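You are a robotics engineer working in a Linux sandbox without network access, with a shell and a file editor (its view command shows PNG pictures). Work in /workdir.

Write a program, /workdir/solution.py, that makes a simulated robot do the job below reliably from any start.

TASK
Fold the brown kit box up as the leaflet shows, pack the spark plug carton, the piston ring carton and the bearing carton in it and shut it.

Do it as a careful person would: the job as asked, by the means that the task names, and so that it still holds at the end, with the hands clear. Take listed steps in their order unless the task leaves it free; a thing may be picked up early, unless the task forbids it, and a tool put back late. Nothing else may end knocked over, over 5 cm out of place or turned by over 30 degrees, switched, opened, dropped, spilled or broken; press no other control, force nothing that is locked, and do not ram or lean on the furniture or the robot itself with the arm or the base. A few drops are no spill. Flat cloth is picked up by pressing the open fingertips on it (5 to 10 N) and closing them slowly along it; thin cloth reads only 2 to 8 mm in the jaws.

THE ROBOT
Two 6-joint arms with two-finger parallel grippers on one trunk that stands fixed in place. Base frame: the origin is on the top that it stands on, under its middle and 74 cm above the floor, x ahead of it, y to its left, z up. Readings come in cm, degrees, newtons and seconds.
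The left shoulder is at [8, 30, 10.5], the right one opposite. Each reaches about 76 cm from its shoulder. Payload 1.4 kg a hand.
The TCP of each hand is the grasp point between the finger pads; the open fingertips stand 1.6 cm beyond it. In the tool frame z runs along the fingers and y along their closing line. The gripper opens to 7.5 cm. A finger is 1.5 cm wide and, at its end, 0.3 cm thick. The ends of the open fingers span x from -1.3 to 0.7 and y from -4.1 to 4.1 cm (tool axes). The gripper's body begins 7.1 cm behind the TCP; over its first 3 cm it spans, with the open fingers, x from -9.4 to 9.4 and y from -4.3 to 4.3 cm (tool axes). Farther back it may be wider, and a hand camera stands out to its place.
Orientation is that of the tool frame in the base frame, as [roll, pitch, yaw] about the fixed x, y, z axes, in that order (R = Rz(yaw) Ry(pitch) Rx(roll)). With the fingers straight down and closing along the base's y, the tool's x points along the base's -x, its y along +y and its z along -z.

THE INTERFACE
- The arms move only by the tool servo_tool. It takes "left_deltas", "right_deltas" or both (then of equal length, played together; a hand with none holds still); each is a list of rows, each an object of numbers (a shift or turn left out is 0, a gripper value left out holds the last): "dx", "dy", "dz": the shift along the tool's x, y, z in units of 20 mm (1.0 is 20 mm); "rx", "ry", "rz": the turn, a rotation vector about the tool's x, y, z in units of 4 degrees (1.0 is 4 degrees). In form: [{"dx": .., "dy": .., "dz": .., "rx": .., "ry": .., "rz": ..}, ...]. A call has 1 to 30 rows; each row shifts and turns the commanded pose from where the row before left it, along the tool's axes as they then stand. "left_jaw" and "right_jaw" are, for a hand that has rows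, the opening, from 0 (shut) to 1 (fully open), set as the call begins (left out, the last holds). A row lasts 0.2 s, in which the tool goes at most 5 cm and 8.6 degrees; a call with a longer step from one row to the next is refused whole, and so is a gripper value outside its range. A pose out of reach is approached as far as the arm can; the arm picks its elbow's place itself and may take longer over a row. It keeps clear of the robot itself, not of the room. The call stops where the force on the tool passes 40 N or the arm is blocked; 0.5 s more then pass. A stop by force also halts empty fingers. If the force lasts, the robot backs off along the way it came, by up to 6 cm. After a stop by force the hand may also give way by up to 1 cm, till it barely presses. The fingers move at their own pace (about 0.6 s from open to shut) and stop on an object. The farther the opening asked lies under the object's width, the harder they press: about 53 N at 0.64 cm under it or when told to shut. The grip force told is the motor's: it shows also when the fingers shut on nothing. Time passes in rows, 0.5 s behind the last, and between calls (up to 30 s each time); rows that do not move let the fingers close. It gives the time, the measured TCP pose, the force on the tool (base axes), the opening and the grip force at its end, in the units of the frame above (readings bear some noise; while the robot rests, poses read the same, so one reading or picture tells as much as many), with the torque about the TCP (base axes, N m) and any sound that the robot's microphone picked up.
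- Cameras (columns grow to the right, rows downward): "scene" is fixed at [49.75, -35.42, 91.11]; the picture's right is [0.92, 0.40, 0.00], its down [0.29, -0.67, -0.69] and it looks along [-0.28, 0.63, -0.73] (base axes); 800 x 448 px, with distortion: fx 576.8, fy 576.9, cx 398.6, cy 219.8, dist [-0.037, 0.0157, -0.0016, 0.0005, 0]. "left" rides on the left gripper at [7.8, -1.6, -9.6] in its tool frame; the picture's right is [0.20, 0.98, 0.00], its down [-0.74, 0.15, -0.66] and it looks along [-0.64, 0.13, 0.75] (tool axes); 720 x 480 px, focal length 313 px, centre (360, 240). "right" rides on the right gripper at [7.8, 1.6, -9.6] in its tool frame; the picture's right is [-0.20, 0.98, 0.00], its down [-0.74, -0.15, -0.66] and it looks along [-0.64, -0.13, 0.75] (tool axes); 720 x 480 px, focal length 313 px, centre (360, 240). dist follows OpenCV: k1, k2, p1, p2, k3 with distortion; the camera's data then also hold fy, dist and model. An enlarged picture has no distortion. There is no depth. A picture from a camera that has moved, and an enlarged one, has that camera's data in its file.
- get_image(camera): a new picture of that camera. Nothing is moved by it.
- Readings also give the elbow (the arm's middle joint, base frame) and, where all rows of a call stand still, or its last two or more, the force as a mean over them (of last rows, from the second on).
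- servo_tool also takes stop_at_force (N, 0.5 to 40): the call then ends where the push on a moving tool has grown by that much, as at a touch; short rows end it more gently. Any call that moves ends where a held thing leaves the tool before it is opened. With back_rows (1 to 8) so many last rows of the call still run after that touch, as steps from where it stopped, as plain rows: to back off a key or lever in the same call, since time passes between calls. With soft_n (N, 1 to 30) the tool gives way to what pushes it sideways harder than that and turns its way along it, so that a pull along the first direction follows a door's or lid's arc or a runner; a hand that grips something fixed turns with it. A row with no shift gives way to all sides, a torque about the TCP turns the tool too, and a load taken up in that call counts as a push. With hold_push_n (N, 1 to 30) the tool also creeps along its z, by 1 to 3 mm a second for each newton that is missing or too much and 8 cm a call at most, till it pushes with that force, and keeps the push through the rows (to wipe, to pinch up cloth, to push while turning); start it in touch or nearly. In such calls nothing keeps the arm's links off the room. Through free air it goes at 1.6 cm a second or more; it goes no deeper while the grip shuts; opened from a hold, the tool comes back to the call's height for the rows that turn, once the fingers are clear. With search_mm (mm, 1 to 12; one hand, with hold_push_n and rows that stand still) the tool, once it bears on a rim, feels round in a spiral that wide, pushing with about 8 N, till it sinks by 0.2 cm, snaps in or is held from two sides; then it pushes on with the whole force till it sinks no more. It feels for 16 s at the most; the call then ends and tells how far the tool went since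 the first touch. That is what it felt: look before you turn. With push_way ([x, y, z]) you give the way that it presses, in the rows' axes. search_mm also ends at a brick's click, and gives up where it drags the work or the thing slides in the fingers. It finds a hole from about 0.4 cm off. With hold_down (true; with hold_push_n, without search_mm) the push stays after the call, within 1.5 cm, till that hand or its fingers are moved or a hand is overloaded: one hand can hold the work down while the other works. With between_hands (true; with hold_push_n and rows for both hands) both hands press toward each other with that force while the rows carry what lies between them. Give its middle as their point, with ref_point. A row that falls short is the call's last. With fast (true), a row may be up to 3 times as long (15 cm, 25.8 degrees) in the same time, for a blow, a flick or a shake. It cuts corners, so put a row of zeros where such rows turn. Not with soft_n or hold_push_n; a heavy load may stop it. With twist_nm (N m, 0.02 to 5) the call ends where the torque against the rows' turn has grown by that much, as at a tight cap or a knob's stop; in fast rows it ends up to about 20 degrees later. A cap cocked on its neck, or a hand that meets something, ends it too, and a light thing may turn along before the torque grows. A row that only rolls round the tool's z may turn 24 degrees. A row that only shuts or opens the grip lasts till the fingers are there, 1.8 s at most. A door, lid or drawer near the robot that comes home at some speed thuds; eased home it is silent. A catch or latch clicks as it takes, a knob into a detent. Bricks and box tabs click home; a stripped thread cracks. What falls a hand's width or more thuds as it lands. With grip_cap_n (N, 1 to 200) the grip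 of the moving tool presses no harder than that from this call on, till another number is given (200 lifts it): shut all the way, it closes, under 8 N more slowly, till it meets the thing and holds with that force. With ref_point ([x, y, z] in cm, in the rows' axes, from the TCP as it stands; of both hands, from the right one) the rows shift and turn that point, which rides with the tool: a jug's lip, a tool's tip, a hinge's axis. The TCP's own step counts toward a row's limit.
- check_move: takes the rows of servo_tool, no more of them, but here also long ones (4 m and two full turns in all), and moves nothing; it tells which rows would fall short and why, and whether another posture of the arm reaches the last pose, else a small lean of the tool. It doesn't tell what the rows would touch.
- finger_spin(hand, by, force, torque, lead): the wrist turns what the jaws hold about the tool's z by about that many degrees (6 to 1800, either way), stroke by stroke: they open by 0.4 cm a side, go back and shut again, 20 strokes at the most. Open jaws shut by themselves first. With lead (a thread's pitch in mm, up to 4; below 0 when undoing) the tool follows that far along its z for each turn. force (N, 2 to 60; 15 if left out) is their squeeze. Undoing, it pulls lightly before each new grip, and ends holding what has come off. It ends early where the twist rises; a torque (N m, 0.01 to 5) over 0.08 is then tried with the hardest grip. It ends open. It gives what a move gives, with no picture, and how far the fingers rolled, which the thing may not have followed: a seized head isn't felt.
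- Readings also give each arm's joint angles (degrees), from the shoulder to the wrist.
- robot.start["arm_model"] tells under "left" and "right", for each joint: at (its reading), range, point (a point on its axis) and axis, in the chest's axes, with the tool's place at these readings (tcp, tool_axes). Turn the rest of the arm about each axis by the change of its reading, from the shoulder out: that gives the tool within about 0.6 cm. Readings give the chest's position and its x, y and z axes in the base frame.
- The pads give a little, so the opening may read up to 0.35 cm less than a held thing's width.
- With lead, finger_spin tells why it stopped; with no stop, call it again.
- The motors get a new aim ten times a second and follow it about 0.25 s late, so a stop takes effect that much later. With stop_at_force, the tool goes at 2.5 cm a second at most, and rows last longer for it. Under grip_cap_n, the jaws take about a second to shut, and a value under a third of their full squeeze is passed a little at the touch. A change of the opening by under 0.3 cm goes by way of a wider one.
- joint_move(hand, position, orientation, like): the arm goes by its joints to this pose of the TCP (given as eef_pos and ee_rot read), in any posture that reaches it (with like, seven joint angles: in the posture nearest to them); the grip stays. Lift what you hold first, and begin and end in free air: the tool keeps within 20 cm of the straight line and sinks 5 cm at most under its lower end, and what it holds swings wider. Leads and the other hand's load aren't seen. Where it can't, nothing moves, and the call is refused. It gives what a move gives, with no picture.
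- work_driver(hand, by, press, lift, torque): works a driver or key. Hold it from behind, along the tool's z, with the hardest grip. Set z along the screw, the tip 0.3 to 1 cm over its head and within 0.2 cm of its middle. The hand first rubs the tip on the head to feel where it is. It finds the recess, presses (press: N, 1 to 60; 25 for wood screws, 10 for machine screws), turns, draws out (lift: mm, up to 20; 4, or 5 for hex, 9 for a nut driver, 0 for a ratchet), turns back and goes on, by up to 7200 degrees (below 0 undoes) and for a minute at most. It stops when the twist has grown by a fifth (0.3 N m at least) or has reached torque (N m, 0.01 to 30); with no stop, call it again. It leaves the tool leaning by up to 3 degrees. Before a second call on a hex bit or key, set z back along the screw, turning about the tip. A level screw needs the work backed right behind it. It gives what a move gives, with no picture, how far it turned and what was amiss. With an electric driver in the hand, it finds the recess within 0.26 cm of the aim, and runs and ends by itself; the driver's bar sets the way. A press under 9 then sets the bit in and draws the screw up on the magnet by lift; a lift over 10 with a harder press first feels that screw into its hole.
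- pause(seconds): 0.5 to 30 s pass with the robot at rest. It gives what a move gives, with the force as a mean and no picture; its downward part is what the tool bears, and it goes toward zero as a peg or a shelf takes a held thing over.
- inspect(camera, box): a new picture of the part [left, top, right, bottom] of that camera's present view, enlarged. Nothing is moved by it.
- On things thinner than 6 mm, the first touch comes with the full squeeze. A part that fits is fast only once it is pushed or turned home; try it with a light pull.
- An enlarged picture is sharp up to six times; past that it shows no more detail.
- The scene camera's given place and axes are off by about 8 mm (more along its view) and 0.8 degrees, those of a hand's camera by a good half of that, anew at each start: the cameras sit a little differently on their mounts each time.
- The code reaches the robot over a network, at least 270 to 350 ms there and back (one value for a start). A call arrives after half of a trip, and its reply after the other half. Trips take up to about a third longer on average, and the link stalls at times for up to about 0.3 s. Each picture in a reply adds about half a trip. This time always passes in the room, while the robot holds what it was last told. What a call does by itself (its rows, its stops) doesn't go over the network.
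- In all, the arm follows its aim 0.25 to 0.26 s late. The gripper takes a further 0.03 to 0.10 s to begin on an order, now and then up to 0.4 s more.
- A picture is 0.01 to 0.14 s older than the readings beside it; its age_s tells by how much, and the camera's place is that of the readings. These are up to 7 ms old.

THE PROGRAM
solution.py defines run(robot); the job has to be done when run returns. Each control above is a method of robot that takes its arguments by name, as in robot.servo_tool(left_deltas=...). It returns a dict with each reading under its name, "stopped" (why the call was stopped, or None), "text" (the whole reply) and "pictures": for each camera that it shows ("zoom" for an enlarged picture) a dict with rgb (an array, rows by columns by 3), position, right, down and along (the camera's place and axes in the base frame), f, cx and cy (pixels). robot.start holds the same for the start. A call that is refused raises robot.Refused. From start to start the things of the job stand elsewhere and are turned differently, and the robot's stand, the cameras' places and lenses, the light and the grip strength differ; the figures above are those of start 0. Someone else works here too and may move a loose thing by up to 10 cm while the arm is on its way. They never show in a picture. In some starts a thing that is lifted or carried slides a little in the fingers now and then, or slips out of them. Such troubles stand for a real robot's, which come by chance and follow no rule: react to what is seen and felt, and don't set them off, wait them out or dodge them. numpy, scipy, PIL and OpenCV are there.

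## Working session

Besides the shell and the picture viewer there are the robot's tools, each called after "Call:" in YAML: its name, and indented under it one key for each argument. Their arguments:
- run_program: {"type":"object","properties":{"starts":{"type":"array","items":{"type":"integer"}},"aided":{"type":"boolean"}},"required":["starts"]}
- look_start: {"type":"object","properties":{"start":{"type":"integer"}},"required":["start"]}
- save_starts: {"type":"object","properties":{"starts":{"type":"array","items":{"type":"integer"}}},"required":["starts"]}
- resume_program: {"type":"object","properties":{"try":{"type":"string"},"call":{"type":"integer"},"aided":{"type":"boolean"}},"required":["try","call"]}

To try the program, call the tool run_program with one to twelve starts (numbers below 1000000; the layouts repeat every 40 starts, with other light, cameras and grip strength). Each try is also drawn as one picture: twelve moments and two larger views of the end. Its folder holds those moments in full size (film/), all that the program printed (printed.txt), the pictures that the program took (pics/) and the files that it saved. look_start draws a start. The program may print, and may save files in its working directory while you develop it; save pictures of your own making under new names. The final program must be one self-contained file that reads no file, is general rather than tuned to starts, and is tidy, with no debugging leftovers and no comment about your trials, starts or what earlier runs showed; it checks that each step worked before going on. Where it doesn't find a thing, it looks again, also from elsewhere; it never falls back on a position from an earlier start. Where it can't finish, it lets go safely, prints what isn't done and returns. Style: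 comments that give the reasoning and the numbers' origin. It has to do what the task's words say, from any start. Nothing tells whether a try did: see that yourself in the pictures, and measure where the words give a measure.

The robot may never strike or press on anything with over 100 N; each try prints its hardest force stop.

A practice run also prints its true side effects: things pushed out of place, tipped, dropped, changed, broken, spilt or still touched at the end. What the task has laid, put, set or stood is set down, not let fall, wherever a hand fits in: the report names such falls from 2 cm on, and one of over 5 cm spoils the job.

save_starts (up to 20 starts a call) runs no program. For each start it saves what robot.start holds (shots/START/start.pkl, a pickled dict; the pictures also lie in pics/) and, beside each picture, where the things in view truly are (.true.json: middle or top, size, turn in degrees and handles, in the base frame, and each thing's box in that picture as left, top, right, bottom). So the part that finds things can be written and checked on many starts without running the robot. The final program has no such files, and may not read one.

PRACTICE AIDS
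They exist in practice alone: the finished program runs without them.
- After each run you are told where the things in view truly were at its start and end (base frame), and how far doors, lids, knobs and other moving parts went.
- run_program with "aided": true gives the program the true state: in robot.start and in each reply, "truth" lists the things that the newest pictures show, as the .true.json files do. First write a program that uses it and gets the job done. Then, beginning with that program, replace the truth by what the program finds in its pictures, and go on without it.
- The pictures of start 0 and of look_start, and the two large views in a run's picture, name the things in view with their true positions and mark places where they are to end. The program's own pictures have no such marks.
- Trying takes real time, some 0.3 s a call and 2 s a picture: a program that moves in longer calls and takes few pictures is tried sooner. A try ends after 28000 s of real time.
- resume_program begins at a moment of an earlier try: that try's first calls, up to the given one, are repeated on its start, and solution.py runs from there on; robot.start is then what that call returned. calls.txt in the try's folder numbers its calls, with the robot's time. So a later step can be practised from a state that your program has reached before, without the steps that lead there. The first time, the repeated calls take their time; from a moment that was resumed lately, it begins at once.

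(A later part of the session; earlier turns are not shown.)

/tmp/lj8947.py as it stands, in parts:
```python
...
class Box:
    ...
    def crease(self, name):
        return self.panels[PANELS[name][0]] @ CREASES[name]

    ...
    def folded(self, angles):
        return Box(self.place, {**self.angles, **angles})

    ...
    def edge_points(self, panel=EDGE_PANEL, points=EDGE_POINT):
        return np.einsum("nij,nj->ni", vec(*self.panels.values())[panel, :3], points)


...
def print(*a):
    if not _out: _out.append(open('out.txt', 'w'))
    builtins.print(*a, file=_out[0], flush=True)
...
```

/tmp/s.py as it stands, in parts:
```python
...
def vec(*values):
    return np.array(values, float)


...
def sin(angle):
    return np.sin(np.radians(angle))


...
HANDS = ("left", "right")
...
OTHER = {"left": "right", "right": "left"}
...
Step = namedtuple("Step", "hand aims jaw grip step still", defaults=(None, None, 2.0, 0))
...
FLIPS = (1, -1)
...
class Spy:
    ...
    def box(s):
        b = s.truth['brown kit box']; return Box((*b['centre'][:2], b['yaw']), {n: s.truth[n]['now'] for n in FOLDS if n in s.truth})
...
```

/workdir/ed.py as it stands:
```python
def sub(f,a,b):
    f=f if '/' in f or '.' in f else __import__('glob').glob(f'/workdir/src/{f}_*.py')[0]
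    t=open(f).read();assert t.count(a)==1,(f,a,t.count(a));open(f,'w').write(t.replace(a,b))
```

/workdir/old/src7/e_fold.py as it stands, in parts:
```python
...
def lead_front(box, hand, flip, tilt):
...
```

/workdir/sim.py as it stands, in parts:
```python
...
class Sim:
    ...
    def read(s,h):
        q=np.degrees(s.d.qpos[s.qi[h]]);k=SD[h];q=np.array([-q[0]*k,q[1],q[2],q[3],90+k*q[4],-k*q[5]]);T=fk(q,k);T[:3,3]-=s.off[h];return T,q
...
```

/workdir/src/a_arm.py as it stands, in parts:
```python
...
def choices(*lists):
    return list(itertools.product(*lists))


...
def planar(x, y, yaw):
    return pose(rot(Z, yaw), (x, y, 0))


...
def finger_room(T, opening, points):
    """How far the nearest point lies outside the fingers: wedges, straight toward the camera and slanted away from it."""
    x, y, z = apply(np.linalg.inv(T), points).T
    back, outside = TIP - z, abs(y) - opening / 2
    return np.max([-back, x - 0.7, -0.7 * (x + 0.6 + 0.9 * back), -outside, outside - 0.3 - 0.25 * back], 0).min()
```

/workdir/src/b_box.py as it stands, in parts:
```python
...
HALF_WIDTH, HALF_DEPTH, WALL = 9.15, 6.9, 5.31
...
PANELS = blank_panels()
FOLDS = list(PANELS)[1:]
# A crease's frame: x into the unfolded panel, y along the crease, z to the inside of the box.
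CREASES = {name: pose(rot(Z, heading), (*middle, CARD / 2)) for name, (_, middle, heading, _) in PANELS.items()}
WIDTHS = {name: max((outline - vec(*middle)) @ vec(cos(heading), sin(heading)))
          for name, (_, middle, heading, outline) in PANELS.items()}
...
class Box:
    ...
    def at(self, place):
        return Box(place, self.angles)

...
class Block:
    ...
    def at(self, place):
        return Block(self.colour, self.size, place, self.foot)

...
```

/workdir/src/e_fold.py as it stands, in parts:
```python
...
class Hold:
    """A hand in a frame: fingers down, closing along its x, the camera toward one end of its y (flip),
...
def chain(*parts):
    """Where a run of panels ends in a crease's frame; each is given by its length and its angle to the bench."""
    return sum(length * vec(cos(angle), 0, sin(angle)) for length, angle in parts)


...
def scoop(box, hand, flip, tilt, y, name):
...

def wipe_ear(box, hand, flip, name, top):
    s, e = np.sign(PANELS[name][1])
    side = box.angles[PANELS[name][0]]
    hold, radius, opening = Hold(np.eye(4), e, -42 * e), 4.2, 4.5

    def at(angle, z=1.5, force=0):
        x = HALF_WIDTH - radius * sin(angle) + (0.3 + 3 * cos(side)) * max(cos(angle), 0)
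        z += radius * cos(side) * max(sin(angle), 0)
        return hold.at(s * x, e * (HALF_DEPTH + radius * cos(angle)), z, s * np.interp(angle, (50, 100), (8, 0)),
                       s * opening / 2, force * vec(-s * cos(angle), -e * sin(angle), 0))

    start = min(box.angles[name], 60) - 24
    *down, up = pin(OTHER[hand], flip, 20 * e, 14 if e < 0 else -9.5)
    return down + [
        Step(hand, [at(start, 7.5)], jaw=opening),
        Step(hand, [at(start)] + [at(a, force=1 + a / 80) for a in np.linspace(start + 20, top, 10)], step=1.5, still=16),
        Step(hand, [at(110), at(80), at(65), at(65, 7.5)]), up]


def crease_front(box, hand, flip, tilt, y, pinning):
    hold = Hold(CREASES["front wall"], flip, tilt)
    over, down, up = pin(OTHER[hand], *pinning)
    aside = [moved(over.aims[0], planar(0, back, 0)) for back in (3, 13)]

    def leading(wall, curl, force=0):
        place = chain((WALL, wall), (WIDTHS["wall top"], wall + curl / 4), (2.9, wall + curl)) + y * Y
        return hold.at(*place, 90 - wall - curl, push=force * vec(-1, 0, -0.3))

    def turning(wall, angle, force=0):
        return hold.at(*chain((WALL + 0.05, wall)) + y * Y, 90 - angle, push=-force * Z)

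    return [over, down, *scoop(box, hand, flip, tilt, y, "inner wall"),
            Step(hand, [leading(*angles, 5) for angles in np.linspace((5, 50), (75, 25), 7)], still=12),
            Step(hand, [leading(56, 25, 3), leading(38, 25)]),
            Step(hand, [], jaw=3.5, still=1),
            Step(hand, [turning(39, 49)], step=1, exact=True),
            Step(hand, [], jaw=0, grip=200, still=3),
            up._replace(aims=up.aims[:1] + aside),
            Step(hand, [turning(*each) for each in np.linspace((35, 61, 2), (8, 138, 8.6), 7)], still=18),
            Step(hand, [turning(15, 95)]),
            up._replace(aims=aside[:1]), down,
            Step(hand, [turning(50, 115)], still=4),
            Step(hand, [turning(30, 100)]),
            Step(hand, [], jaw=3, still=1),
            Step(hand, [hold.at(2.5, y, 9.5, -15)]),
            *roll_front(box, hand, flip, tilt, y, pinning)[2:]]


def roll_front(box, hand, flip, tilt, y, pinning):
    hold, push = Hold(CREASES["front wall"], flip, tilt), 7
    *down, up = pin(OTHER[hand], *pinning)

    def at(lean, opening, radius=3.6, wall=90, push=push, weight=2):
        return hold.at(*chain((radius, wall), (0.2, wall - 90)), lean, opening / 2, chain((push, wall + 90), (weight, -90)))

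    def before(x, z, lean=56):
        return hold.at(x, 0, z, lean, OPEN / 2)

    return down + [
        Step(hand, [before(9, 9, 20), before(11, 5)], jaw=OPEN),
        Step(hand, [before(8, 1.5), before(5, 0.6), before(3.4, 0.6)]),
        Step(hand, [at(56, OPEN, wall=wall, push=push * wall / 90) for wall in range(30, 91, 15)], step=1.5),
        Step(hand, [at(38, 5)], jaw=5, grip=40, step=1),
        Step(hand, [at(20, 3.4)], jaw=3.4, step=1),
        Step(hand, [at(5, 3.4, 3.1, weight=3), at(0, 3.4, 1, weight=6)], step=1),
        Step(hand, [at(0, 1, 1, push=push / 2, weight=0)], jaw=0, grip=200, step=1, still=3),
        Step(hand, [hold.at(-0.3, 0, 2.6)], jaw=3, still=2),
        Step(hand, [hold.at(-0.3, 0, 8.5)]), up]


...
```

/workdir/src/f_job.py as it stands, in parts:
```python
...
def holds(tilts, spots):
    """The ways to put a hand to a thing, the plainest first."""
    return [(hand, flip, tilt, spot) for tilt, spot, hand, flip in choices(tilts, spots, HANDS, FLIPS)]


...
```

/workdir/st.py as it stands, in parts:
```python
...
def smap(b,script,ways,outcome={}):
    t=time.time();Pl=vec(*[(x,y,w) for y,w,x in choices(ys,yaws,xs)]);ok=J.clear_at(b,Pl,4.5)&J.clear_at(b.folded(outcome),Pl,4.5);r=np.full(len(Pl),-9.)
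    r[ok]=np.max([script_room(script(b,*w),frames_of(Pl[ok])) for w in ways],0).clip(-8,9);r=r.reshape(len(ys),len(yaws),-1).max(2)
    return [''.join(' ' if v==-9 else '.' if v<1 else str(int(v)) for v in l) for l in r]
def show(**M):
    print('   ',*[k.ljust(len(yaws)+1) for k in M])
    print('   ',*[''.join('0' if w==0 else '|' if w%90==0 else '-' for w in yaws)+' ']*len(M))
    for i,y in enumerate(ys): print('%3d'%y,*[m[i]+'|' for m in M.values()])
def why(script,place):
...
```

```bash
cd /workdir; cat > /tmp/m2.py <<'EOF'
__name__='x';exec(open('st.py').read())
ys=np.arange(-3,19,3);yaws=np.arange(-50,71,10);xs=np.arange(16,35,2)
def pin(hand, flip, tilt, y, lean):
    hold = Hold(planar(-1.4*flip-3*sin(tilt),y,90), flip, tilt)
    over, touch, press = (hold.at(0, 0, z, lean, push=-force * Z) for z, force in ((8, 0), (0.5, 0), (0.2, 21)))
    return [Step(hand, [over], jaw=0.5, step=3), Step(hand, [touch, press], step=1.5), Step(hand, [touch, over], step=3)]
E=ears.edge_points();E=E[E[:,2]>.6]
for lean in (45,55):
  M={}
  for f,t in choices(FLIPS,(-15,0,15)):
    p=(f,t,4,lean);fr=finger_room(pin('left',*p)[1].aims[0].pose,.5,E)
    M[f'{f},{t} {fr:.1f}']=smap(ears,crease_front,[('right',-1,t,y,p) for t,y in choices((10,0,20),(-2,0))])
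  show(**M)
for pl in ((24,0,20),(22,3,20),(26,3,10),(26,6,30)):
  for p in ((1,0,4,50),(-1,0,4,50)): why(crease_front(ears,'right',-1,10,-2,p),pl)
EOF
time python3 /tmp/m2.py
```

```text
    1,-15 0.7      1,0 0.3        1,15 -0.6      -1,-15 -0.6    -1,0 0.3       -1,15 0.7     
    -----0-------  -----0-------  -----0-------  -----0-------  -----0-------  -----0------- 
 -3            ..|            ..|            ..|            ..|            ..|            ..|
  0   ...1332....|   ...12221...|   ...12222...|   .....122...|   ......22...|   ......11...|
  3   ....221....|   ....222....|   ....222....|   ......1....|   ...........|   ...........|
  6    ....2.....|    ....1.....|    ..........|    ..........|    ..........|    ..........|
  9    ..........|    ..........|    ..........|    ..........|    ..........|    ..........|
 12    ..........|    ..........|    ..........|    ..........|    ..........|    ..........|
 15    ..........|    ..........|    ..........|    ..........|    ..........|    ..........|
 18    ..........|    ..........|    ..........|    ..........|    ..........|    ..........|
    1,-15 0.8      1,0 0.4        1,15 -0.2      -1,-15 -0.2    -1,0 0.4       -1,15 0.8     
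    -----0-------  -----0-------  -----0-------  -----0-------  -----0-------  -----0------- 
 -3            ..|            ..|            ..|            ..|            ..|            ..|
  0   ...141.....|   ...1431....|   ...1322....|   ...........|   ...........|   ...........|
  3   ....2......|   ....21.....|   ....2.1....|   ...........|   ...........|   ...........|
  6    ..........|    ..........|    ..........|    ..........|    ..........|    ..........|
  9    ..........|    ..........|    ..........|    ..........|    ..........|    ..........|
 12    ..........|    ..........|    ..........|    ..........|    ..........|    ..........|
 15    ..........|    ..........|    ..........|    ..........|    ..........|    ..........|
 18    ..........|    ..........|    ..........|    ..........|    ..........|    ..........|
(24, 0, 20) 1.7 s1.1 q3=168; 1.7 s14.1 q3=168; 1.9 s10.2 own[ 6  0  2 -8][ 1  1  0 -1]
(24, 0, 20) -1.6 s10.2 q6=-125; 0.1 s1.1 q3=175; 0.1 s14.1 q3=175
(22, 3, 20) -1.1 s10.2 own[  6   8  -2 -11][ 2  0  0 10]; 0.1 s1.1 q3=175; 0.1 s14.1 q3=175
(22, 3, 20) -14.7 s10.2 q6=177; -2.0 s10.2 own[ 6 -7 -2 -8][ 1  1  0 -1]; -1.6 s1.1 q3=181
(26, 3, 10) 0.3 s10.2 own[  6   8  -2 -11][2 0 0 5]; 1.9 s11.6 q4=81; 2.3 s18.0 q4=79
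(26, 3, 10) -13.9 s10.2 q6=174; -3.1 s13.0 q6=-130; -1.1 s0.0 q6=-122
(26, 6, 30) -1.3 s10.2 own[  6   8  -2 -11][ 2  0  0 10]; -0.1 s1.1 q3=175; -0.1 s14.1 q3=175
(26, 6, 30) -14.0 s10.2 q6=174; -1.9 s10.2 own[ 6 -4 -2 -8][ 1  1  0 -1]; -1.6 s1.1 q3=182
real	0m30.749s
user	0m29.699s
sys	0m0.804s
```

```bash
cd /workdir; cat x/r10.py | cut -c1-250; cat runs/039*/out.txt | cut -c1-200; cat x/r11.py x/roll3.py| cut -c1-250;  cat runs/04[01]*/out.txt | cut -c1-200
```

```text
def setup():
    r=Sim((26,-8,P.get('yaw',5)),(30,60,0),err=P.get('err',0),seed=P.get('seed',0),mu=P.get('mu',.8),kc=P.get('kc',.02));sd,ear=P.get('sd',90),P.get('ear',89)
    r.fold({'side':(sd,sd-4),'ear':(ear,ear-4),'front wall':(6,2),'wall top':(5,2),'inner wall':(20,16)});return r
def lead_front(box, hand, flip, tilt,y):
    hold, wall, curl = Hold(CREASES["front wall"], flip, tilt), P.get('lw', 75), P.get('lc', 25)
    def at(wall, curl, along=2.9,force=0):
        return hold.at(*on_inner_wall(wall, curl, along)+y*Y, 90 - wall - curl,push=force*vec(-1,0,-.3))
    return scoop(box, "inner wall", hand, flip, tilt,y) + [
        Step(hand, [at(*angles,force=5) for angles in np.linspace((5, 50), (wall, curl), 7)], still=12),
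        Step(hand, [at(0.75 * wall, curl,force=3), at(0.5 * wall, curl)]),
        Step(hand, [], jaw=3.5, still=1)]
def crease_top(box,hand,flip,tilt,y):
    hold=Hold(CREASES['front wall'],flip,tilt);r=WALL-P.get('p',-.05);a=box.angles['front wall'];low=P.get('low',8);top=P.get('top',138)
    def at(wall,t,push=(0,0,0),finger=0,r=r): return hold.at(r*cos(wall),y,r*sin(wall),90-t,finger,push)
    return [Step(hand,[at(a,a+10)],step=1,still=1),
        Step(hand,[],jaw=0,grip=200,step=.7,still=3)],[
        Step(hand,[at(w,t,push=-(t-35)/12*Z) for w,t in np.linspace((a,a+10),(low,top),8)[1:]],still=18),
        Step(hand,[at(15,95)])],[
        Step(hand,[at(P.get('again',50),P.get('again',50)+65)],still=4),
        Step(hand,[at(30,100)]),
        Step(hand,[],jaw=3,still=1),
        Step(hand,[hold.at(2.5,y,9.5,-15)])]
def roll(box, hand, flip, tilt=0):
    hold, wall = Hold(CREASES["front wall"], flip, tilt), box.angles["front wall"]
    r=P.get('r',3.6);L=P.get('L',56);h=P.get('h',7)
    def at(wall,lean=L,opening=OPEN,force=0,r=r,down=0):
        return hold.at(r*cos(wall)+.2*sin(wall),0,r*sin(wall)-.2*cos(wall),lean,opening/2,force*vec(-sin(wall),0,cos(wall))-down*Z)
    return [Step(hand,[hold.at(9,0,9,20,OPEN/2),hold.at(11,0,5,L,OPEN/2)],jaw=OPEN),
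        Step(hand,[hold.at(8,0,1.5,L,OPEN/2),hold.at(5,0,.6,L,OPEN/2),hold.at(3.4,0,.6,L,OPEN/2)]),
        Step(hand,[at(w,force=w/90*h,down=2) for w in (30,45,60,75,90)],step=1.5),
        Step(hand,[at(90,38,5,h,down=2)],jaw=5,grip=40,step=1),
        Step(hand,[at(90,20,3.4,h,down=2)],jaw=3.4,step=1),
        Step(hand,[at(90,5,2.2,h,r-.5,down=3)],jaw=2.2,step=1),
        Step(hand,[at(90,0,1,h/2,r-.9,down=P.get('dn',5))],jaw=0,step=1,still=3),
        Step(hand, [hold.at(-0.3, 0, 2.6)], jaw=3, still=2),
        Step(hand, [hold.at(-0.3, 0, 8.5)])]
def front(b,f):
    t=P.get('t',10);y=P.get('y',-2);pin=pin_down('left',f,P.get('py',3),-35,P.get('pf',22));A,B,C=crease_top(b.folded({'front wall':36}),'right',-1,t,y)
    away=[Step('left',[pin[1].aims[0],moved(pin[0].aims[0],planar(0,3,0)),moved(pin[0].aims[0],planar(0,13,0))],step=3)]
    back=[Step('left',[moved(pin[0].aims[0],planar(0,3,0))],step=3),pin[1]]
    return pin+lead_front(b,'right',-1,t,y)+A+away+B+back+C+roll(b,'right',-1,t)
def exp(s,a):
    if not s.local: unload(s,a,'left')
    j=job(s,a)
    rewipe(j,'left front ear',143);rewipe(j,'right front ear',148)
    for n in('left side','right side'): setw(j,n)
    k=[0]
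    def note(st):
        if st.hand=='left' and not k[0]: k[0]=1
        elif k[0]:
            k[0]+=1
            if k[0]>5: s.see('right' if 8<k[0]<16 else 'left');s.say('st%d'%k[0],st.hand)
    j.eyes.note=note
    j.work(lambda b:[front(b,f) for f in FLIPS]);j.look('inner wall','wall top');s.zoom(apply(j.box.frame,(0,0,4)),18,'z')
4 look | [22.6,-2.3,0.2] 1.0  wt=6 lbe=82 iw=24 rfe=86 lfe=84 ls=89 rbe=83 fw=9 
goal [26. -1.  0.] [4.58] here 1.4
12 look | [25.0,-0.9,0.2] 0.0  wt=6 lbe=81 iw=24 rfe=86 lfe=84 ls=84 rbe=83 fw=9 rs=91 
20 look | [25.0,-0.9,0.2] 0.0  wt=6 lbe=81 iw=23 rfe=86 lfe=91 ls=81 rbe=83 fw=8 
28 look | [25.0,-0.9,0.2] 0.0  wt=6 lbe=81 iw=23 rfe=99 lfe=91 rbe=83 fw=8 rs=77 
36 look | [24.8,-1.0,0.2] 0.0  wt=6 lbe=81 iw=23 rfe=99 lfe=91 ls=90 rbe=83 fw=8 rs=77 
43 look | [24.1,-0.9,0.2] 0.0  wt=6 lbe=81 iw=23 rfe=99 lfe=91 ls=89 rbe=83 fw=8 rs=91 
goal [22. -7. 20.] [1.27] here -0.6
50 st6 l c[9.9,-1.0,8.2] r[9.8,-1.1,7.3] F[-0.8,1.2,-1.5] o3.01 | [20.9,-6.7,0.2] 19.0  rs=91 rfe=99 rbe=83 fw=8 wt=6 lfe=91 iw=23 lbe=81 ls=89 
51 look | [20.9,-6.7,0.2] 19.0  wt=6 lbe=81 iw=23 rfe=99 lfe=91 ls=89 rbe=83 fw=8 rs=91 
53 st7 l c[-0.0,2.5,8.3] r[0.1,2.4,7.8] F[0.6,-1.5,-0.2] o0.5 | [20.9,-6.7,0.2] 19.0  lbe=81 rbe=83 ls=89 rs=91 lfe=91 rfe=99 fw=8 wt=6 iw=23 
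55 st8 l c[-0.6,13.2,-6.1] r[-0.1,3.6,-0.7] F[-0.5,1.0,23.1] o0.5 | [20.9,-6.7,0.1] 19.0  lbe=81 rbe=83 ls=89 rs=91 rfe=99 lfe=91 fw=8 wt=6 
57 st9 r c[-1.4,-16.9,5.1] r[-1.4,-16.9,5.7] F[0.3,-0.2,0.7] o3.01 | [20.9,-6.7,0.1] 19.0  iw=23 lbe=81 rbe=83 wt=6 ls=89 fw=8 rs=91 rfe=99 lfe=91 
59 st10 r c[-1.4,-13.5,2.8] r[-1.1,-13.6,3.2] F[1.7,-2.5,0.9] o3.02 | [20.9,-6.7,0.1] 19.0  iw=25 wt=7 fw=11 lbe=81 rbe=83 lfe=91 ls=89 rs=91 rfe=99 
61 st11 r c[-1.4,-14.2,2.4] r[-1.3,-14.0,2.7] F[-0.1,1.0,-0.4] o0.23 | [20.9,-6.7,0.1] 19.0  iw=31 wt=10 fw=12 lbe=81 rbe=83 lfe=91 ls=89 rs=91 rfe=99 
63 st12 r c[-0.6,-5.1,8.7] r[-1.2,-7.0,8.2] F[-1.3,-4.4,-7.0] o0.23 | [20.9,-6.8,0.3] 19.0 2 iw=9 wt=3 bw=2 fw=86 lbe=81 rbe=83 lfe=91 ls=89 rfe=99 rs=91 
65 st13 r c[-1.3,-12.8,6.5] r[-1.3,-12.2,6.4] F[1.7,5.5,-5.7] o0.23 | [20.9,-6.9,0.4] 19.0 2 iw=12 wt=2 bw=2 fw=45 lbe=81 rbe=83 lfe=91 ls=89 rs=91 rfe=99 
67 st14 r c[-1.3,-12.7,6.5] r[-1.2,-11.9,6.0] F[-0.1,-0.0,-0.3] o3.53 | [20.9,-7.0,0.1] 19.0  iw=18 wt=5 fw=45 lbe=81 rbe=83 lfe=91 ls=89 rs=91 rfe=99 
69 st15 r c[-1.3,-11.0,3.4] r[-1.2,-11.1,3.6] F[-0.2,0.5,1.6] o3.53 | [20.9,-7.0,0.1] 19.0  wt=5 iw=18 fw=43 lbe=81 rbe=83 lfe=91 rfe=99 ls=89 rs=91 
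71 st16 r c[-1.3,-11.0,3.4] r[-1.2,-11.1,3.6] F[0.2,-0.2,0.7] o0.23 | [20.9,-7.0,0.1] 19.0  wt=3 iw=3 fw=41 lbe=81 rbe=83 lfe=91 rfe=99 ls=89 rs=91 
73 st17 l c[0.1,15.7,8.3] r[0.1,15.5,8.1] F[-0.0,-1.6,1.0] o0.5 | [20.9,-6.9,0.2] 19.0  wt=4 iw=3 fw=41 lfe=91 rfe=99 lbe=81 rbe=83 
76 st18 r c[-0.7,-10.0,-1.6] r[-1.2,-12.0,1.6] F[-0.1,-1.5,11.4] o0.25 | [20.6,-6.8,0.2] 20.0 1 iw=19 wt=108 fw=12 lfe=91 rfe=100 rbe=83 lbe=81 ls=89 
78 st19 r c[-1.1,-12.3,1.6] r[-1.2,-12.4,2.0] F[0.5,0.9,-0.1] o0.23 | [20.3,-6.6,0.3] 20.0 1 iw=10 wt=71 fw=15 lfe=91 rfe=98 rbe=83 lbe=81 
80 st20 l c[0.6,5.2,8.3] r[0.7,5.2,7.5] F[0.2,2.4,-1.1] o0.5 | [20.3,-6.6,0.2] 20.0  iw=10 wt=71 fw=15 lfe=91 rbe=83 lbe=81 rfe=98 rs=91 ls=89 
82 st21 l c[0.2,12.8,-6.1] r[0.6,3.2,-0.7] F[-0.3,2.3,23.7] o0.5 | [20.2,-6.6,0.1] 20.0  iw=8 wt=72 fw=16 rbe=83 lfe=91 lbe=81 rfe=98 rs=91 ls=89 
  ! 83 ['the right forearm leant on something, up to 18 N']
84 st22 r c[-0.8,-10.6,4.4] r[-1.1,-11.0,4.3] F[-1.7,-3.9,-4.3] o0.23 | [20.2,-6.6,0.1] 19.0  iw=8 wt=63 fw=42 rbe=83 lfe=91 lbe=81 rfe=98 rs=91 ls=89 
  ! 85 ['the right forearm leant on something, up to 14 N']
86 st23 r c[-0.8,-11.8,2.9] r[-1.0,-11.8,3.3] F[3.0,0.4,1.8] o0.22 | [20.2,-6.6,0.1] 19.0  iw=6 wt=64 fw=30 rbe=83 lfe=91 lbe=81 rfe=98 rs=91 ls=89 
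88 st24 r c[-0.8,-11.8,2.9] r[-0.6,-11.8,3.3] F[1.7,1.1,0.6] o3.02 | [20.2,-6.6,0.1] 19.0  iw=12 wt=62 fw=30 rbe=83 lfe=91 lbe=81 rfe=98 rs=91 ls=89 
90 st25 r c[-0.8,-9.7,9.8] r[-0.9,-9.9,10.0] F[-0.6,-1.4,-1.2] o3.02 | [20.2,-6.6,0.1] 19.0  iw=12 rbe=83 lbe=81 wt=62 rs=91 fw=30 ls=89 lfe=91 rfe=98 
92 st26 r c[1.2,-16.2,8.3] r[1.3,-16.3,8.7] F[-1.2,3.0,-0.6] o7.45 | [20.2,-6.6,0.1] 19.0  rbe=83 iw=12 lbe=81 wt=62 rs=91 ls=89 rfe=98 fw=30 lfe=91 
94 st27 r c[1.2,-8.6,3.9] r[1.5,-8.8,4.3] F[1.4,-2.9,0.8] o7.45 | [20.2,-6.6,0.1] 19.0  wt=77 iw=22 fw=46 rfe=98 rbe=83 lbe=81 lfe=91 rs=91 ls=89 
96 st28 r c[0.4,-4.2,7.8] r[1.1,-5.2,7.3] F[1.8,-4.3,-1.4] o7.49 | [20.2,-6.6,0.1] 19.0  wt=63 iw=18 fw=90 rbe=83 rfe=98 lbe=81 lfe=91 rs=91 ls=89 
98 st29 r c[0.6,-3.8,6.3] r[1.2,-5.2,6.0] F[-1.0,-5.4,-0.3] o5.06 | [20.2,-6.6,0.1] 19.0  wt=63 iw=18 fw=90 rfe=98 rbe=83 lbe=81 lfe=92 rs=91 ls=89 
100 st30 r c[1.2,-3.4,5.3] r[1.3,-5.5,5.0] F[-2.5,-6.1,1.3] o3.47 | [20.2,-6.6,0.1] 19.0  wt=76 iw=20 fw=91 rfe=98 rbe=83 lbe=81 lfe=96 rs=91 ls=89 
  ! 101 ['stopped in row 2 (right hand): the held thing left the tool; the commanded pose is now the measured one']
TROUBLE stopped in row 2 (right hand): the held thing left the tool; the commanded pose is now the measured one
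clock 606.2
def setup():
    r=Sim((26,-8,P.get('yaw',5)),(30,60,0),err=P.get('err',0),seed=P.get('seed',0),mu=P.get('mu',.8),kc=P.get('kc',.02));sd,ear=P.get('sd',90),P.get('ear',89)
    r.fold({'side':(sd,sd-4),'ear':(ear,ear-4),'front wall':(6,2),'wall top':(5,2),'inner wall':(20,16)});return r
def lead_front(box, hand, flip, tilt,y):
    hold, wall, curl = Hold(CREASES["front wall"], flip, tilt), P.get('lw', 75), P.get('lc', 25)
    def at(wall, curl, along=2.9,force=0):
        return hold.at(*on_inner_wall(wall, curl, along)+y*Y, 90 - wall - curl,push=force*vec(-1,0,-.3))
    return scoop(box, "inner wall", hand, flip, tilt,y) + [
        Step(hand, [at(*angles,force=5) for angles in np.linspace((5, 50), (wall, curl), 7)], still=12),
        Step(hand, [at(0.75 * wall, curl,force=3), at(0.5 * wall, curl)]),
        Step(hand, [], jaw=3.5, still=1)]
def crease_top(box,hand,flip,tilt,y):
    hold=Hold(CREASES['front wall'],flip,tilt);r=WALL-P.get('p',-.05);a=box.angles['front wall'];low=P.get('low',8);top=P.get('top',138)
    def at(wall,t,push=(0,0,0),finger=0,r=r): return hold.at(r*cos(wall),y,r*sin(wall),90-t,finger,push)
    return [Step(hand,[at(a,a+10)],step=1,still=1),
        Step(hand,[],jaw=0,grip=200,step=.7,still=3)],[
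        Step(hand,[at(w,t,push=-(t-35)/12*Z) for w,t in np.linspace((a,a+10),(low,top),8)[1:]],still=18),
        Step(hand,[at(15,95)])],[
        Step(hand,[at(P.get('again',50),P.get('again',50)+65)],still=4),
        Step(hand,[at(30,100)]),
        Step(hand,[],jaw=3,still=1),
        Step(hand,[hold.at(2.5,y,9.5,-15)])]
def roll(box, hand, flip, tilt=0):
    hold, wall = Hold(CREASES["front wall"], flip, tilt), box.angles["front wall"]
    r=P.get('r',3.6);L=P.get('L',56);h=P.get('h',7)
    def at(wall,lean=L,opening=OPEN,force=0,r=r,down=0):
        return hold.at(r*cos(wall)+.2*sin(wall),0,r*sin(wall)-.2*cos(wall),lean,opening/2,force*vec(-sin(wall),0,cos(wall))-down*Z)
    return [Step(hand,[hold.at(9,0,9,20,OPEN/2),hold.at(11,0,5,L,OPEN/2)],jaw=OPEN),
        Step(hand,[hold.at(8,0,1.5,L,OPEN/2),hold.at(5,0,.6,L,OPEN/2),hold.at(3.4,0,.6,L,OPEN/2)]),
        Step(hand,[at(w,force=w/90*h,down=2) for w in (30,45,60,75,90)],step=1.5),
        Step(hand,[at(90,38,5,h,down=2)],jaw=5,grip=40,step=1),
        Step(hand,[at(90,20,3.4,h,down=2)],jaw=3.4,step=1),
        Step(hand,[at(90,5,3.4,h,r-.5,down=3),at(90,0,3.4,h,P.get('deep',1.0),down=6)],step=1),
        Step(hand,[at(90,0,1,h/2,1.0,down=P.get('dn',0))],jaw=0,grip=200,step=1,still=3),
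        Step(hand, [hold.at(-0.3, 0, 2.6)], jaw=3, still=2),
        Step(hand, [hold.at(-0.3, 0, 8.5)])]
def front(b,f):
    t=P.get('t',10);y=P.get('y',-2);pin=pin_down('left',f,P.get('py',3),-35,P.get('pf',22));A,B,C=crease_top(b.folded({'front wall':36}),'right',-1,t,y)
    away=[Step('left',[pin[1].aims[0],moved(pin[0].aims[0],planar(0,3,0)),moved(pin[0].aims[0],planar(0,13,0))],step=3)]
    back=[Step('left',[moved(pin[0].aims[0],planar(0,3,0))],step=3),pin[1]]
    return pin+lead_front(b,'right',-1,t,y)+A+away+B+back+C+roll(b,'right',-1,t)
def exp(s,a):
    j=job(s,a);k=[0]
    def note(st):
        k[0]+=1
        if k[0]>3: s.see('left');s.say('st%d'%k[0],st.hand)
    j.eyes.note=note
    j.work(lambda b:[p+roll(b,'right',-1,t)+lift_pin(p) for t in(0,10) for f in FLIPS for p in[pin_down('left',f,4.5,-35,22)]]);j.park('left');j.park('right');j.look('inner wall','wall top');s.zoom(apply(j.box.frame,(0,0,4)),18,'z')
def setup():
    r=Sim((26,-8,P.get('yaw',5)),(30,60,0),err=P.get('err',0),seed=P.get('seed',0),mu=P.get('mu',.8),kc=P.get('kc',.02));sd,ear=P.get('sd',90),P.get('ear',89)
    r.fold({'side':(sd,sd-4),'ear':(ear,ear-4),'front wall':(6,2),'wall top':(5,2),'inner wall':(20,16)});return r
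def lead_front(box, hand, flip, tilt,y):
    hold, wall, curl = Hold(CREASES["front wall"], flip, tilt), P.get('lw', 75), P.get('lc', 25)
    def at(wall, curl, along=2.9,force=0):
        return hold.at(*on_inner_wall(wall, curl, along)+y*Y, 90 - wall - curl,push=force*vec(-1,0,-.3))
    return scoop(box, "inner wall", hand, flip, tilt,y) + [
        Step(hand, [at(*angles,force=5) for angles in np.linspace((5, 50), (wall, curl), 7)], still=12),
        Step(hand, [at(0.75 * wall, curl,force=3), at(0.5 * wall, curl)]),
        Step(hand, [], jaw=3.5, still=1)]
def crease_top(box,hand,flip,tilt,y):
    hold=Hold(CREASES['front wall'],flip,tilt);r=WALL-P.get('p',-.05);a=box.angles['front wall'];low=P.get('low',8);top=P.get('top',138)
    def at(wall,t,push=(0,0,0),finger=0,r=r): return hold.at(r*cos(wall),y,r*sin(wall),90-t,finger,push)
    return [Step(hand,[at(a,a+10)],step=1,still=1),
        Step(hand,[],jaw=0,grip=200,step=.7,still=3)],[
        Step(hand,[at(w,t,push=-(t-35)/12*Z) for w,t in np.linspace((a,a+10),(low,top),8)[1:]],still=18),
        Step(hand,[at(15,95)])],[
        Step(hand,[at(P.get('again',50),P.get('again',50)+65)],still=4),
        Step(hand,[at(30,100)]),
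        Step(hand,[],jaw=3,still=1),
        Step(hand,[hold.at(2.5,y,9.5,-15)])]
def roll(box, hand, flip, tilt=0):
    hold, wall = Hold(CREASES["front wall"], flip, tilt), box.angles["front wall"]
    r=P.get('r',3.6);L=P.get('L',56);h=P.get('h',7)
    def at(wall,lean=L,opening=OPEN,force=0,r=r,down=0):
        return hold.at(r*cos(wall)+.2*sin(wall),0,r*sin(wall)-.2*cos(wall),lean,opening/2,force*vec(-sin(wall),0,cos(wall))-down*Z)
    return [Step(hand,[hold.at(9,0,9,20,OPEN/2),hold.at(11,0,5,L,OPEN/2)],jaw=OPEN),
        Step(hand,[hold.at(8,0,1.5,L,OPEN/2),hold.at(5,0,.6,L,OPEN/2),hold.at(3.4,0,.6,L,OPEN/2)]),
        Step(hand,[at(w,force=w/90*h,down=2) for w in (30,45,60,75,90)],step=1.5),
        Step(hand,[at(90,38,5,h,down=2)],jaw=5,grip=40,step=1),
        Step(hand,[at(90,20,3.4,h,down=2)],jaw=3.4,step=1),
        Step(hand,[at(90,5,3.4,h,r-.5,down=3),at(90,0,3.4,h,P.get('deep',1.0),down=6)],step=1),
        Step(hand,[at(90,0,1,h/2,1.0,down=P.get('dn',0))],jaw=0,grip=200,step=1,still=3),
        Step(hand, [hold.at(-0.3, 0, 2.6)], jaw=3, still=2),
        Step(hand, [hold.at(-0.3, 0, 8.5)])]
def front(b,f):
    t=P.get('t',10);y=P.get('y',-2);pin=pin_down('left',f,P.get('py',3),-35,P.get('pf',22));A,B,C=crease_top(b.folded({'front wall':36}),'right',-1,t,y)
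    away=[Step('left',[pin[1].aims[0],moved(pin[0].aims[0],planar(0,3,0)),moved(pin[0].aims[0],planar(0,13,0))],step=3)]
    back=[Step('left',[moved(pin[0].aims[0],planar(0,3,0))],step=3),pin[1]]
    return pin+lead_front(b,'right',-1,t,y)+A+away+B+back+C+roll(b,'right',-1,t)
def exp(s,a):
    j=job(s,a);j.eyes.verbose=1;j.eyes.view=dict(az=-4,el=10,at=(0,-9,5),dist=38,c=1);b=j.box.at((0,0,0))
    best=[9,0];n0=j.eyes.note;log=[]
    def note(st):
        n0(st);b=s.box().at((0,0,0));d=np.linalg.norm(apply(b.panel('inner wall'),(0,-18.25,.15))-(0,-6.23,.09));log.append('%.0f,%.0f,%.0f'%tuple(b.angles[n] for n in('front wall','wall top','inner wall')))
        if d<best[0]: best[:]=d,b.angles['wall top']
    j.eyes.note=note
    sc,room=j.roomiest([front(b,f) for f in FLIPS],j.box.frame);print(room);j.play(sc,j.box.frame)
    b=s.see();print('RES',log[18],'ok' if 'click' in a.heard else '%.2f/%.0f'%tuple(best))
    if s.local: del s.r.frames[:12]
3 look | [20.2,-6.8,0.2] 19.0  fw=89 rs=91 ls=90 rbe=83 lbe=81 lfe=90 iw=34 wt=97 rfe=92 
5 st r c[1.2,-3.2,3.9] r[1.2,-5.8,4.1] F[0.3,-7.3,8.5] o2.3 | [20.1,-6.5,0.2] 19.0  wt=97 iw=42 fw=90 rfe=92 rbe=83 lfe=91 lbe=81 rs=91 ls=90 
7 st r c[0.6,-5.6,2.6] r[1.1,-6.3,3.8] F[-1.0,-6.5,13.3] o1.51 | [20.0,-6.3,0.2] 20.0  wt=98 fw=90 iw=59 rbe=83 lbe=81 rs=91 ls=90 
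9 st r c[0.5,-7.1,2.9] r[1.2,-6.0,3.2] F[1.6,1.6,2.3] o3.02 | [20.0,-6.3,0.2] 20.0  wt=96 iw=44 fw=88 rfe=90 rbe=83 lfe=90 lbe=81 rs=91 ls=90 
11 st r c[0.8,-7.2,8.8] r[0.9,-6.9,8.8] F[-0.0,-0.3,-0.5] o3.01 | [19.8,-6.3,0.2] 19.0  iw=30 wt=63 rbe=83 lbe=81 fw=52 rs=91 rfe=90 lfe=89 ls=89 
15 look | [19.8,-6.2,0.2] 19.0  fw=52 rs=91 ls=89 lfe=89 iw=30 wt=63 rfe=90 
clock 625.5
3 look | [19.8,-6.2,0.2] 19.0  wt=63 fw=52 lfe=89 rfe=90 ls=89 rs=91 iw=30 
8 st4 r c[0.6,-8.3,3.9] r[0.8,-8.4,3.9] F[1.4,-1.7,0.1] o7.51 | [19.8,-6.2,0.1] 19.0  wt=64 fw=60 iw=30 lbe=81 rfe=90 rbe=83 lfe=89 ls=89 rs=91 
10 st5 r c[-0.2,-4.0,7.8] r[0.4,-5.1,7.2] F[0.7,-9.2,3.1] o7.51 | [19.8,-6.2,0.1] 19.0  wt=63 iw=30 fw=90 lbe=81 rbe=83 rfe=92 lfe=91 ls=89 rs=91 
12 st6 r c[0.0,-3.6,6.3] r[0.5,-5.1,5.5] F[0.3,-7.3,0.4] o5.04 | [19.8,-6.2,0.1] 19.0  wt=63 iw=30 fw=90 lbe=81 rbe=83 rfe=93 lfe=93 ls=89 rs=91 
14 st7 r c[0.6,-3.2,5.3] r[0.4,-5.5,4.6] F[-2.3,-7.6,2.1] o3.42 | [19.8,-6.1,0.1] 19.0  wt=75 iw=33 fw=91 lbe=81 rbe=83 rfe=94 lfe=94 ls=89 rs=91 
16 st8 r c[1.3,-2.0,1.3] r[0.6,-5.3,1.4] F[1.8,-7.0,9.2] o3.46 | [19.8,-6.1,0.1] 19.0  iw=52 fw=90 wt=97 rfe=92 lbe=81 rbe=83 lfe=92 rs=91 ls=90 
18 st9 r c[1.2,-4.9,1.6] r[0.6,-6.6,1.5] F[1.7,-2.3,1.0] o0.85 | [19.8,-6.1,0.1] 19.0  fw=90 iw=109 wt=71 rfe=90 lbe=81 rbe=83 lfe=90 ls=89 rs=91 
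  ! 19 ['heard: click, click']
20 st10 r c[0.6,-6.7,2.9] r[0.5,-6.9,2.8] F[-0.1,0.1,-1.2] o3.04 | [19.8,-6.1,0.1] 19.0  wt=80 iw=99 fw=90 rfe=90 lbe=81 rbe=83 lfe=90 ls=89 rs=91 
22 st11 r c[0.6,-6.7,8.8] r[0.5,-6.9,8.7] F[0.3,-0.5,-2.2] o3.04 | [19.8,-6.1,0.1] 19.0  wt=80 lbe=81 rbe=83 iw=99 fw=90 rfe=90 lfe=90 ls=89 rs=91 
24 st12 l c[-0.0,3.9,8.3] r[0.1,4.0,8.3] F[-0.3,0.4,-1.1] o0.5 | [19.8,-6.1,0.2] 19.0  wt=81 iw=99 fw=90 rfe=90 lbe=81 lfe=90 rbe=83 ls=89 rs=91 
27 look | [19.8,-6.1,0.2] 19.0  wt=81 fw=90 lfe=90 rfe=90 rs=91 rbe=83 iw=99 
clock 666.5
```

```bash
cd /workdir; cat > /tmp/e.py <<'EOF'
import sys,re;sys.path.insert(0,'/workdir')
from ed import sub
t=open('src/e_fold.py').read()
a=t.index('def pin(');b=t.index('def wipe_ear')
t=t[:a]+'''def pin(hand, y, flip, heading, lean):
    """Three steps: over a point of the box's middle line, down on it with 21 N, and up again. The hand leans
    toward a heading, away from the other. Its fingers widen to one side, so their tips stand to the other."""
    hold = Hold(planar(0, y, heading), flip)
    over, touch, press = (hold.at(0, 1.4 * flip, z, lean, push=-force * Z) for z, force in ((8, 0), (0.6, 0), (0.3, 21)))
    return [Step(hand, [over], jaw=0.5, step=3), Step(hand, [touch, press], step=1.5), Step(hand, [touch, over], step=3)]


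'''+t[b:]
a=t.index('def crease_front(');b=t.index('def roll_front')
t=t[:a]+'''def lead_front(box, hand, flip, tilt, y, *pinning):
    """Takes the inner wall and leads the front wall up by it, to 75 degrees; it then rests at about 45."""
    hold = Hold(CREASES["front wall"], flip, tilt)
    *down, up = pin(OTHER[hand], 3.5, *pinning)

    def at(wall, curl, force=0, along=2.9):
        place = chain((WALL, wall), (WIDTHS["wall top"], wall + curl / 4), (along, wall + curl)) + y * Y
        return hold.at(*place, 90 - wall - curl, push=force * vec(-1, 0, -0.3))

    return down + scoop(box, hand, flip, tilt, y, "inner wall") + [
        Step(hand, [at(*angles, 5) for angles in np.linspace((5, 50), (75, 25), 7)], still=12),
        Step(hand, [at(56, 25, 3), at(40, 25)]),
        Step(hand, [], jaw=3.5, still=1),
        Step(hand, [at(42, 25, along=7.5)]), up]


def crease_top(box, hand, flip, tilt, y):
    """The wall top is too narrow to fold by itself, so the jaws clamp it together with the inner wall, their tips
    at its crease. They turn to 138 degrees, pressing the front wall down; the crease then rests at about 60."""
    hold, wall = Hold(CREASES["front wall"], flip, tilt), box.angles["front wall"]
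    inner = sum(box.angles[name] for name in FRONT)
    start = max(wall + 8, inner - 17)

    def at(wall, angle, force=0, out=0):
        return hold.at(*chain((WALL + 0.05, wall), (out, inner)) + y * Y, 90 - angle, push=-force * Z)

    return [Step(hand, [at(wall, inner, out=7.5)], jaw=3.5),
            Step(hand, [at(wall, start, out=1), at(wall - 2, start)], step=1.5, exact=True),
            Step(hand, [], jaw=0, grip=200, still=3),
            Step(hand, [at(*each) for each in np.linspace((wall - 4, start + 12, 2), (8, 138, 8.6), 7)], still=18),
            Step(hand, [at(20, 136, 4), at(34, 132, 2), at(28, 98)]),
            Step(hand, [], jaw=3, still=1),
            Step(hand, [hold.at(3, y, 9.5, -10)])]


'''+t[b:]
open('src/e_fold.py','w').write(t)
sub('e','def roll_front(box, hand, flip, tilt, y, pinning):','def roll_front(box, hand, flip, tilt, *pinning):')
sub('e','pin(OTHER[hand], *pinning)','pin(OTHER[hand], 4, *pinning)')
sub('e','def wipe_ear(box, hand, flip, name, top):','def wipe_ear(box, hand, flip, turn, lean, name, top):')
sub('e','pin(OTHER[hand], flip, 20 * e, 14 if e < 0 else -9.5)','pin(OTHER[hand], 14 if e < 0 else -9.5, flip, turn - 90 * e, lean)')
sub('b','FOLDS = list(PANELS)[1:]\n','FOLDS = list(PANELS)[1:]\nFRONT, BACK = ("front wall", "wall top", "inner wall"), ("back wall", "lid", "lid flap")\n')
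EOF
python3 /tmp/e.py
cat > /tmp/m2.py <<'EOF'
__name__='x';exec(open('st.py').read())
ys=np.arange(-9,16,3);yaws=np.arange(-50,71,10);xs=np.arange(16,35,2)
E=ears.edge_points();E=E[E[:,2]>.6]
led=ears.folded(dict(zip(FRONT,(45,5,18))));cr=ears.folded(dict(zip(FRONT,(25,62,12))))
for nm,b,sc,W in (('lead',ears,lead_front,choices(['right'],[-1],(10,0,20),(-2,0))),('roll',cr,roll_front,choices(['right'],[-1],(10,0,20)))):
  M={}
  for p in ((1,90,25),(1,90,35),(1,90,45),(1,90,55),(1,100,45),(1,80,45),(-1,90,35)):
    fr=finger_room(pin('left',4,*p)[1].aims[0].pose,.5,E)
    M['%d,%d,%d'%p+f' {fr:.1f}']=smap(b,sc,[w+p for w in W])
  print(nm);show(**M)
M=dict(top=smap(led,crease_top,holds((0,10,-10,20,-20),(0,-2,2))))
for n in FOLDS:
  if 'ear' in n: M[n[:12]]=smap(up,partial(wipe_ear,name=n,top=146),choices(HANDS,FLIPS,[0],(20,40)))
show(**M)
EOF
time python3 /tmp/m2.py
```

```text
lead
    1,90,25 0.3    1,90,35 0.3    1,90,45 0.3    1,90,55 0.4    1,100,45 0.6   1,80,45 -0.3   -1,90,35 0.3  
    -----0-------  -----0-------  -----0-------  -----0-------  -----0-------  -----0-------  -----0------- 
 -9              |              |              |              |              |              |              |
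 -6             .|             .|             .|             .|             .|             .|             .|
 -3            ..|            ..|            ..|            ..|            ..|            ..|            ..|
  0   .12444222..|   .23555531..|   .23565321..|   .235631....|   .2356422...|   .23566421..|   ....245531.|
  3   .12444322..|   .13455532..|   .13455211..|   .13453.....|   .134531....|   .13456311..|   ....234442.|
  6    12344322..|    12355421..|    123542....|    12353.....|    123531....|    1235631...|    ....13232.|
  9    .1244422..|    .1245421..|    .12441....|    .1243.....|    .1243.....|    .12453....|    .....212..|
 12    ..134421..|    ..13431...|    ..1342....|    ..134.....|    ..133.....|    ..1343....|    ........1.|
 15    ...1342...|    ...124....|    ...122....|    ...121....|    ...12.....|    ...1211...|    ..........|
roll
    1,90,25 0.3    1,90,35 0.3    1,90,45 0.3    1,90,55 0.4    1,100,45 0.6   1,80,45 -0.3   -1,90,35 0.3  
    -----0-------  -----0-------  -----0-------  -----0-------  -----0-------  -----0-------  -----0------- 
 -9              |              |              |              |              |              |              |
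 -6    .....   ..|    ..111   ..|    ..222   ..|    ..444   ..|    ..322   ..|    ..222   ..|    ...21   ..|
 -3   ...........|   ..111111...|   ..122221...|   ..14442....|   ..133221...|   ..122222...|   ....2211...|
  0   ...........|   .1111111...|   .1222221...|   .134431....|   .1333221...|   .1222222...|   ....2211...|
  3    ..........|    11111111..|    1222221...|    144431....|    1333221...|    1222221...|    ...12211..|
  6    ..........|    11111111..|    122222....|    13443.....|    133221....|    1222221...|    ....1111..|
  9   ...........|   .1111111...|   .222222....|   .23443.....|   .222221....|   .2222221...|   ......111..|
 12 .............| ...1111111...| ...222222....| ...234431....| ...222221....| ...2222221...| .............|
 15   ...........|   .1111111...|   .122222....|   .123322....|   .122221....|   .1222222...|   ...........|
    top            left front e   left back ea   right front    right back e  
    -----0-------  -----0-------  -----0-------  -----0-------  -----0------- 
 -9              |              |              |              |              |
 -6      47    53|             .|             .|             .|             .|
 -3   ..125787654|            ..|            ..|            ..|            1.|
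  0   ...13687664|   .1.4773....|   3644323....|   .56753.....|   236896421..|
  3   ....2578754|    125762....|    5432.1....|    55652.....|    357874....|
  6    ....377764|    .46641....|    3331..1...|    45642.....|    246763....|
  9    ....157764|    .35421....|    .131..2...|    44531.....|    134673....|
 12 ........36764|    .354......|    ..22...1..|    3452......|    .23463....|
 15   .1.....4653|    .344......|    ...2......|    3342......|    ..1354....|
real	0m38.173s
user	0m36.675s
sys	0m1.677s
```

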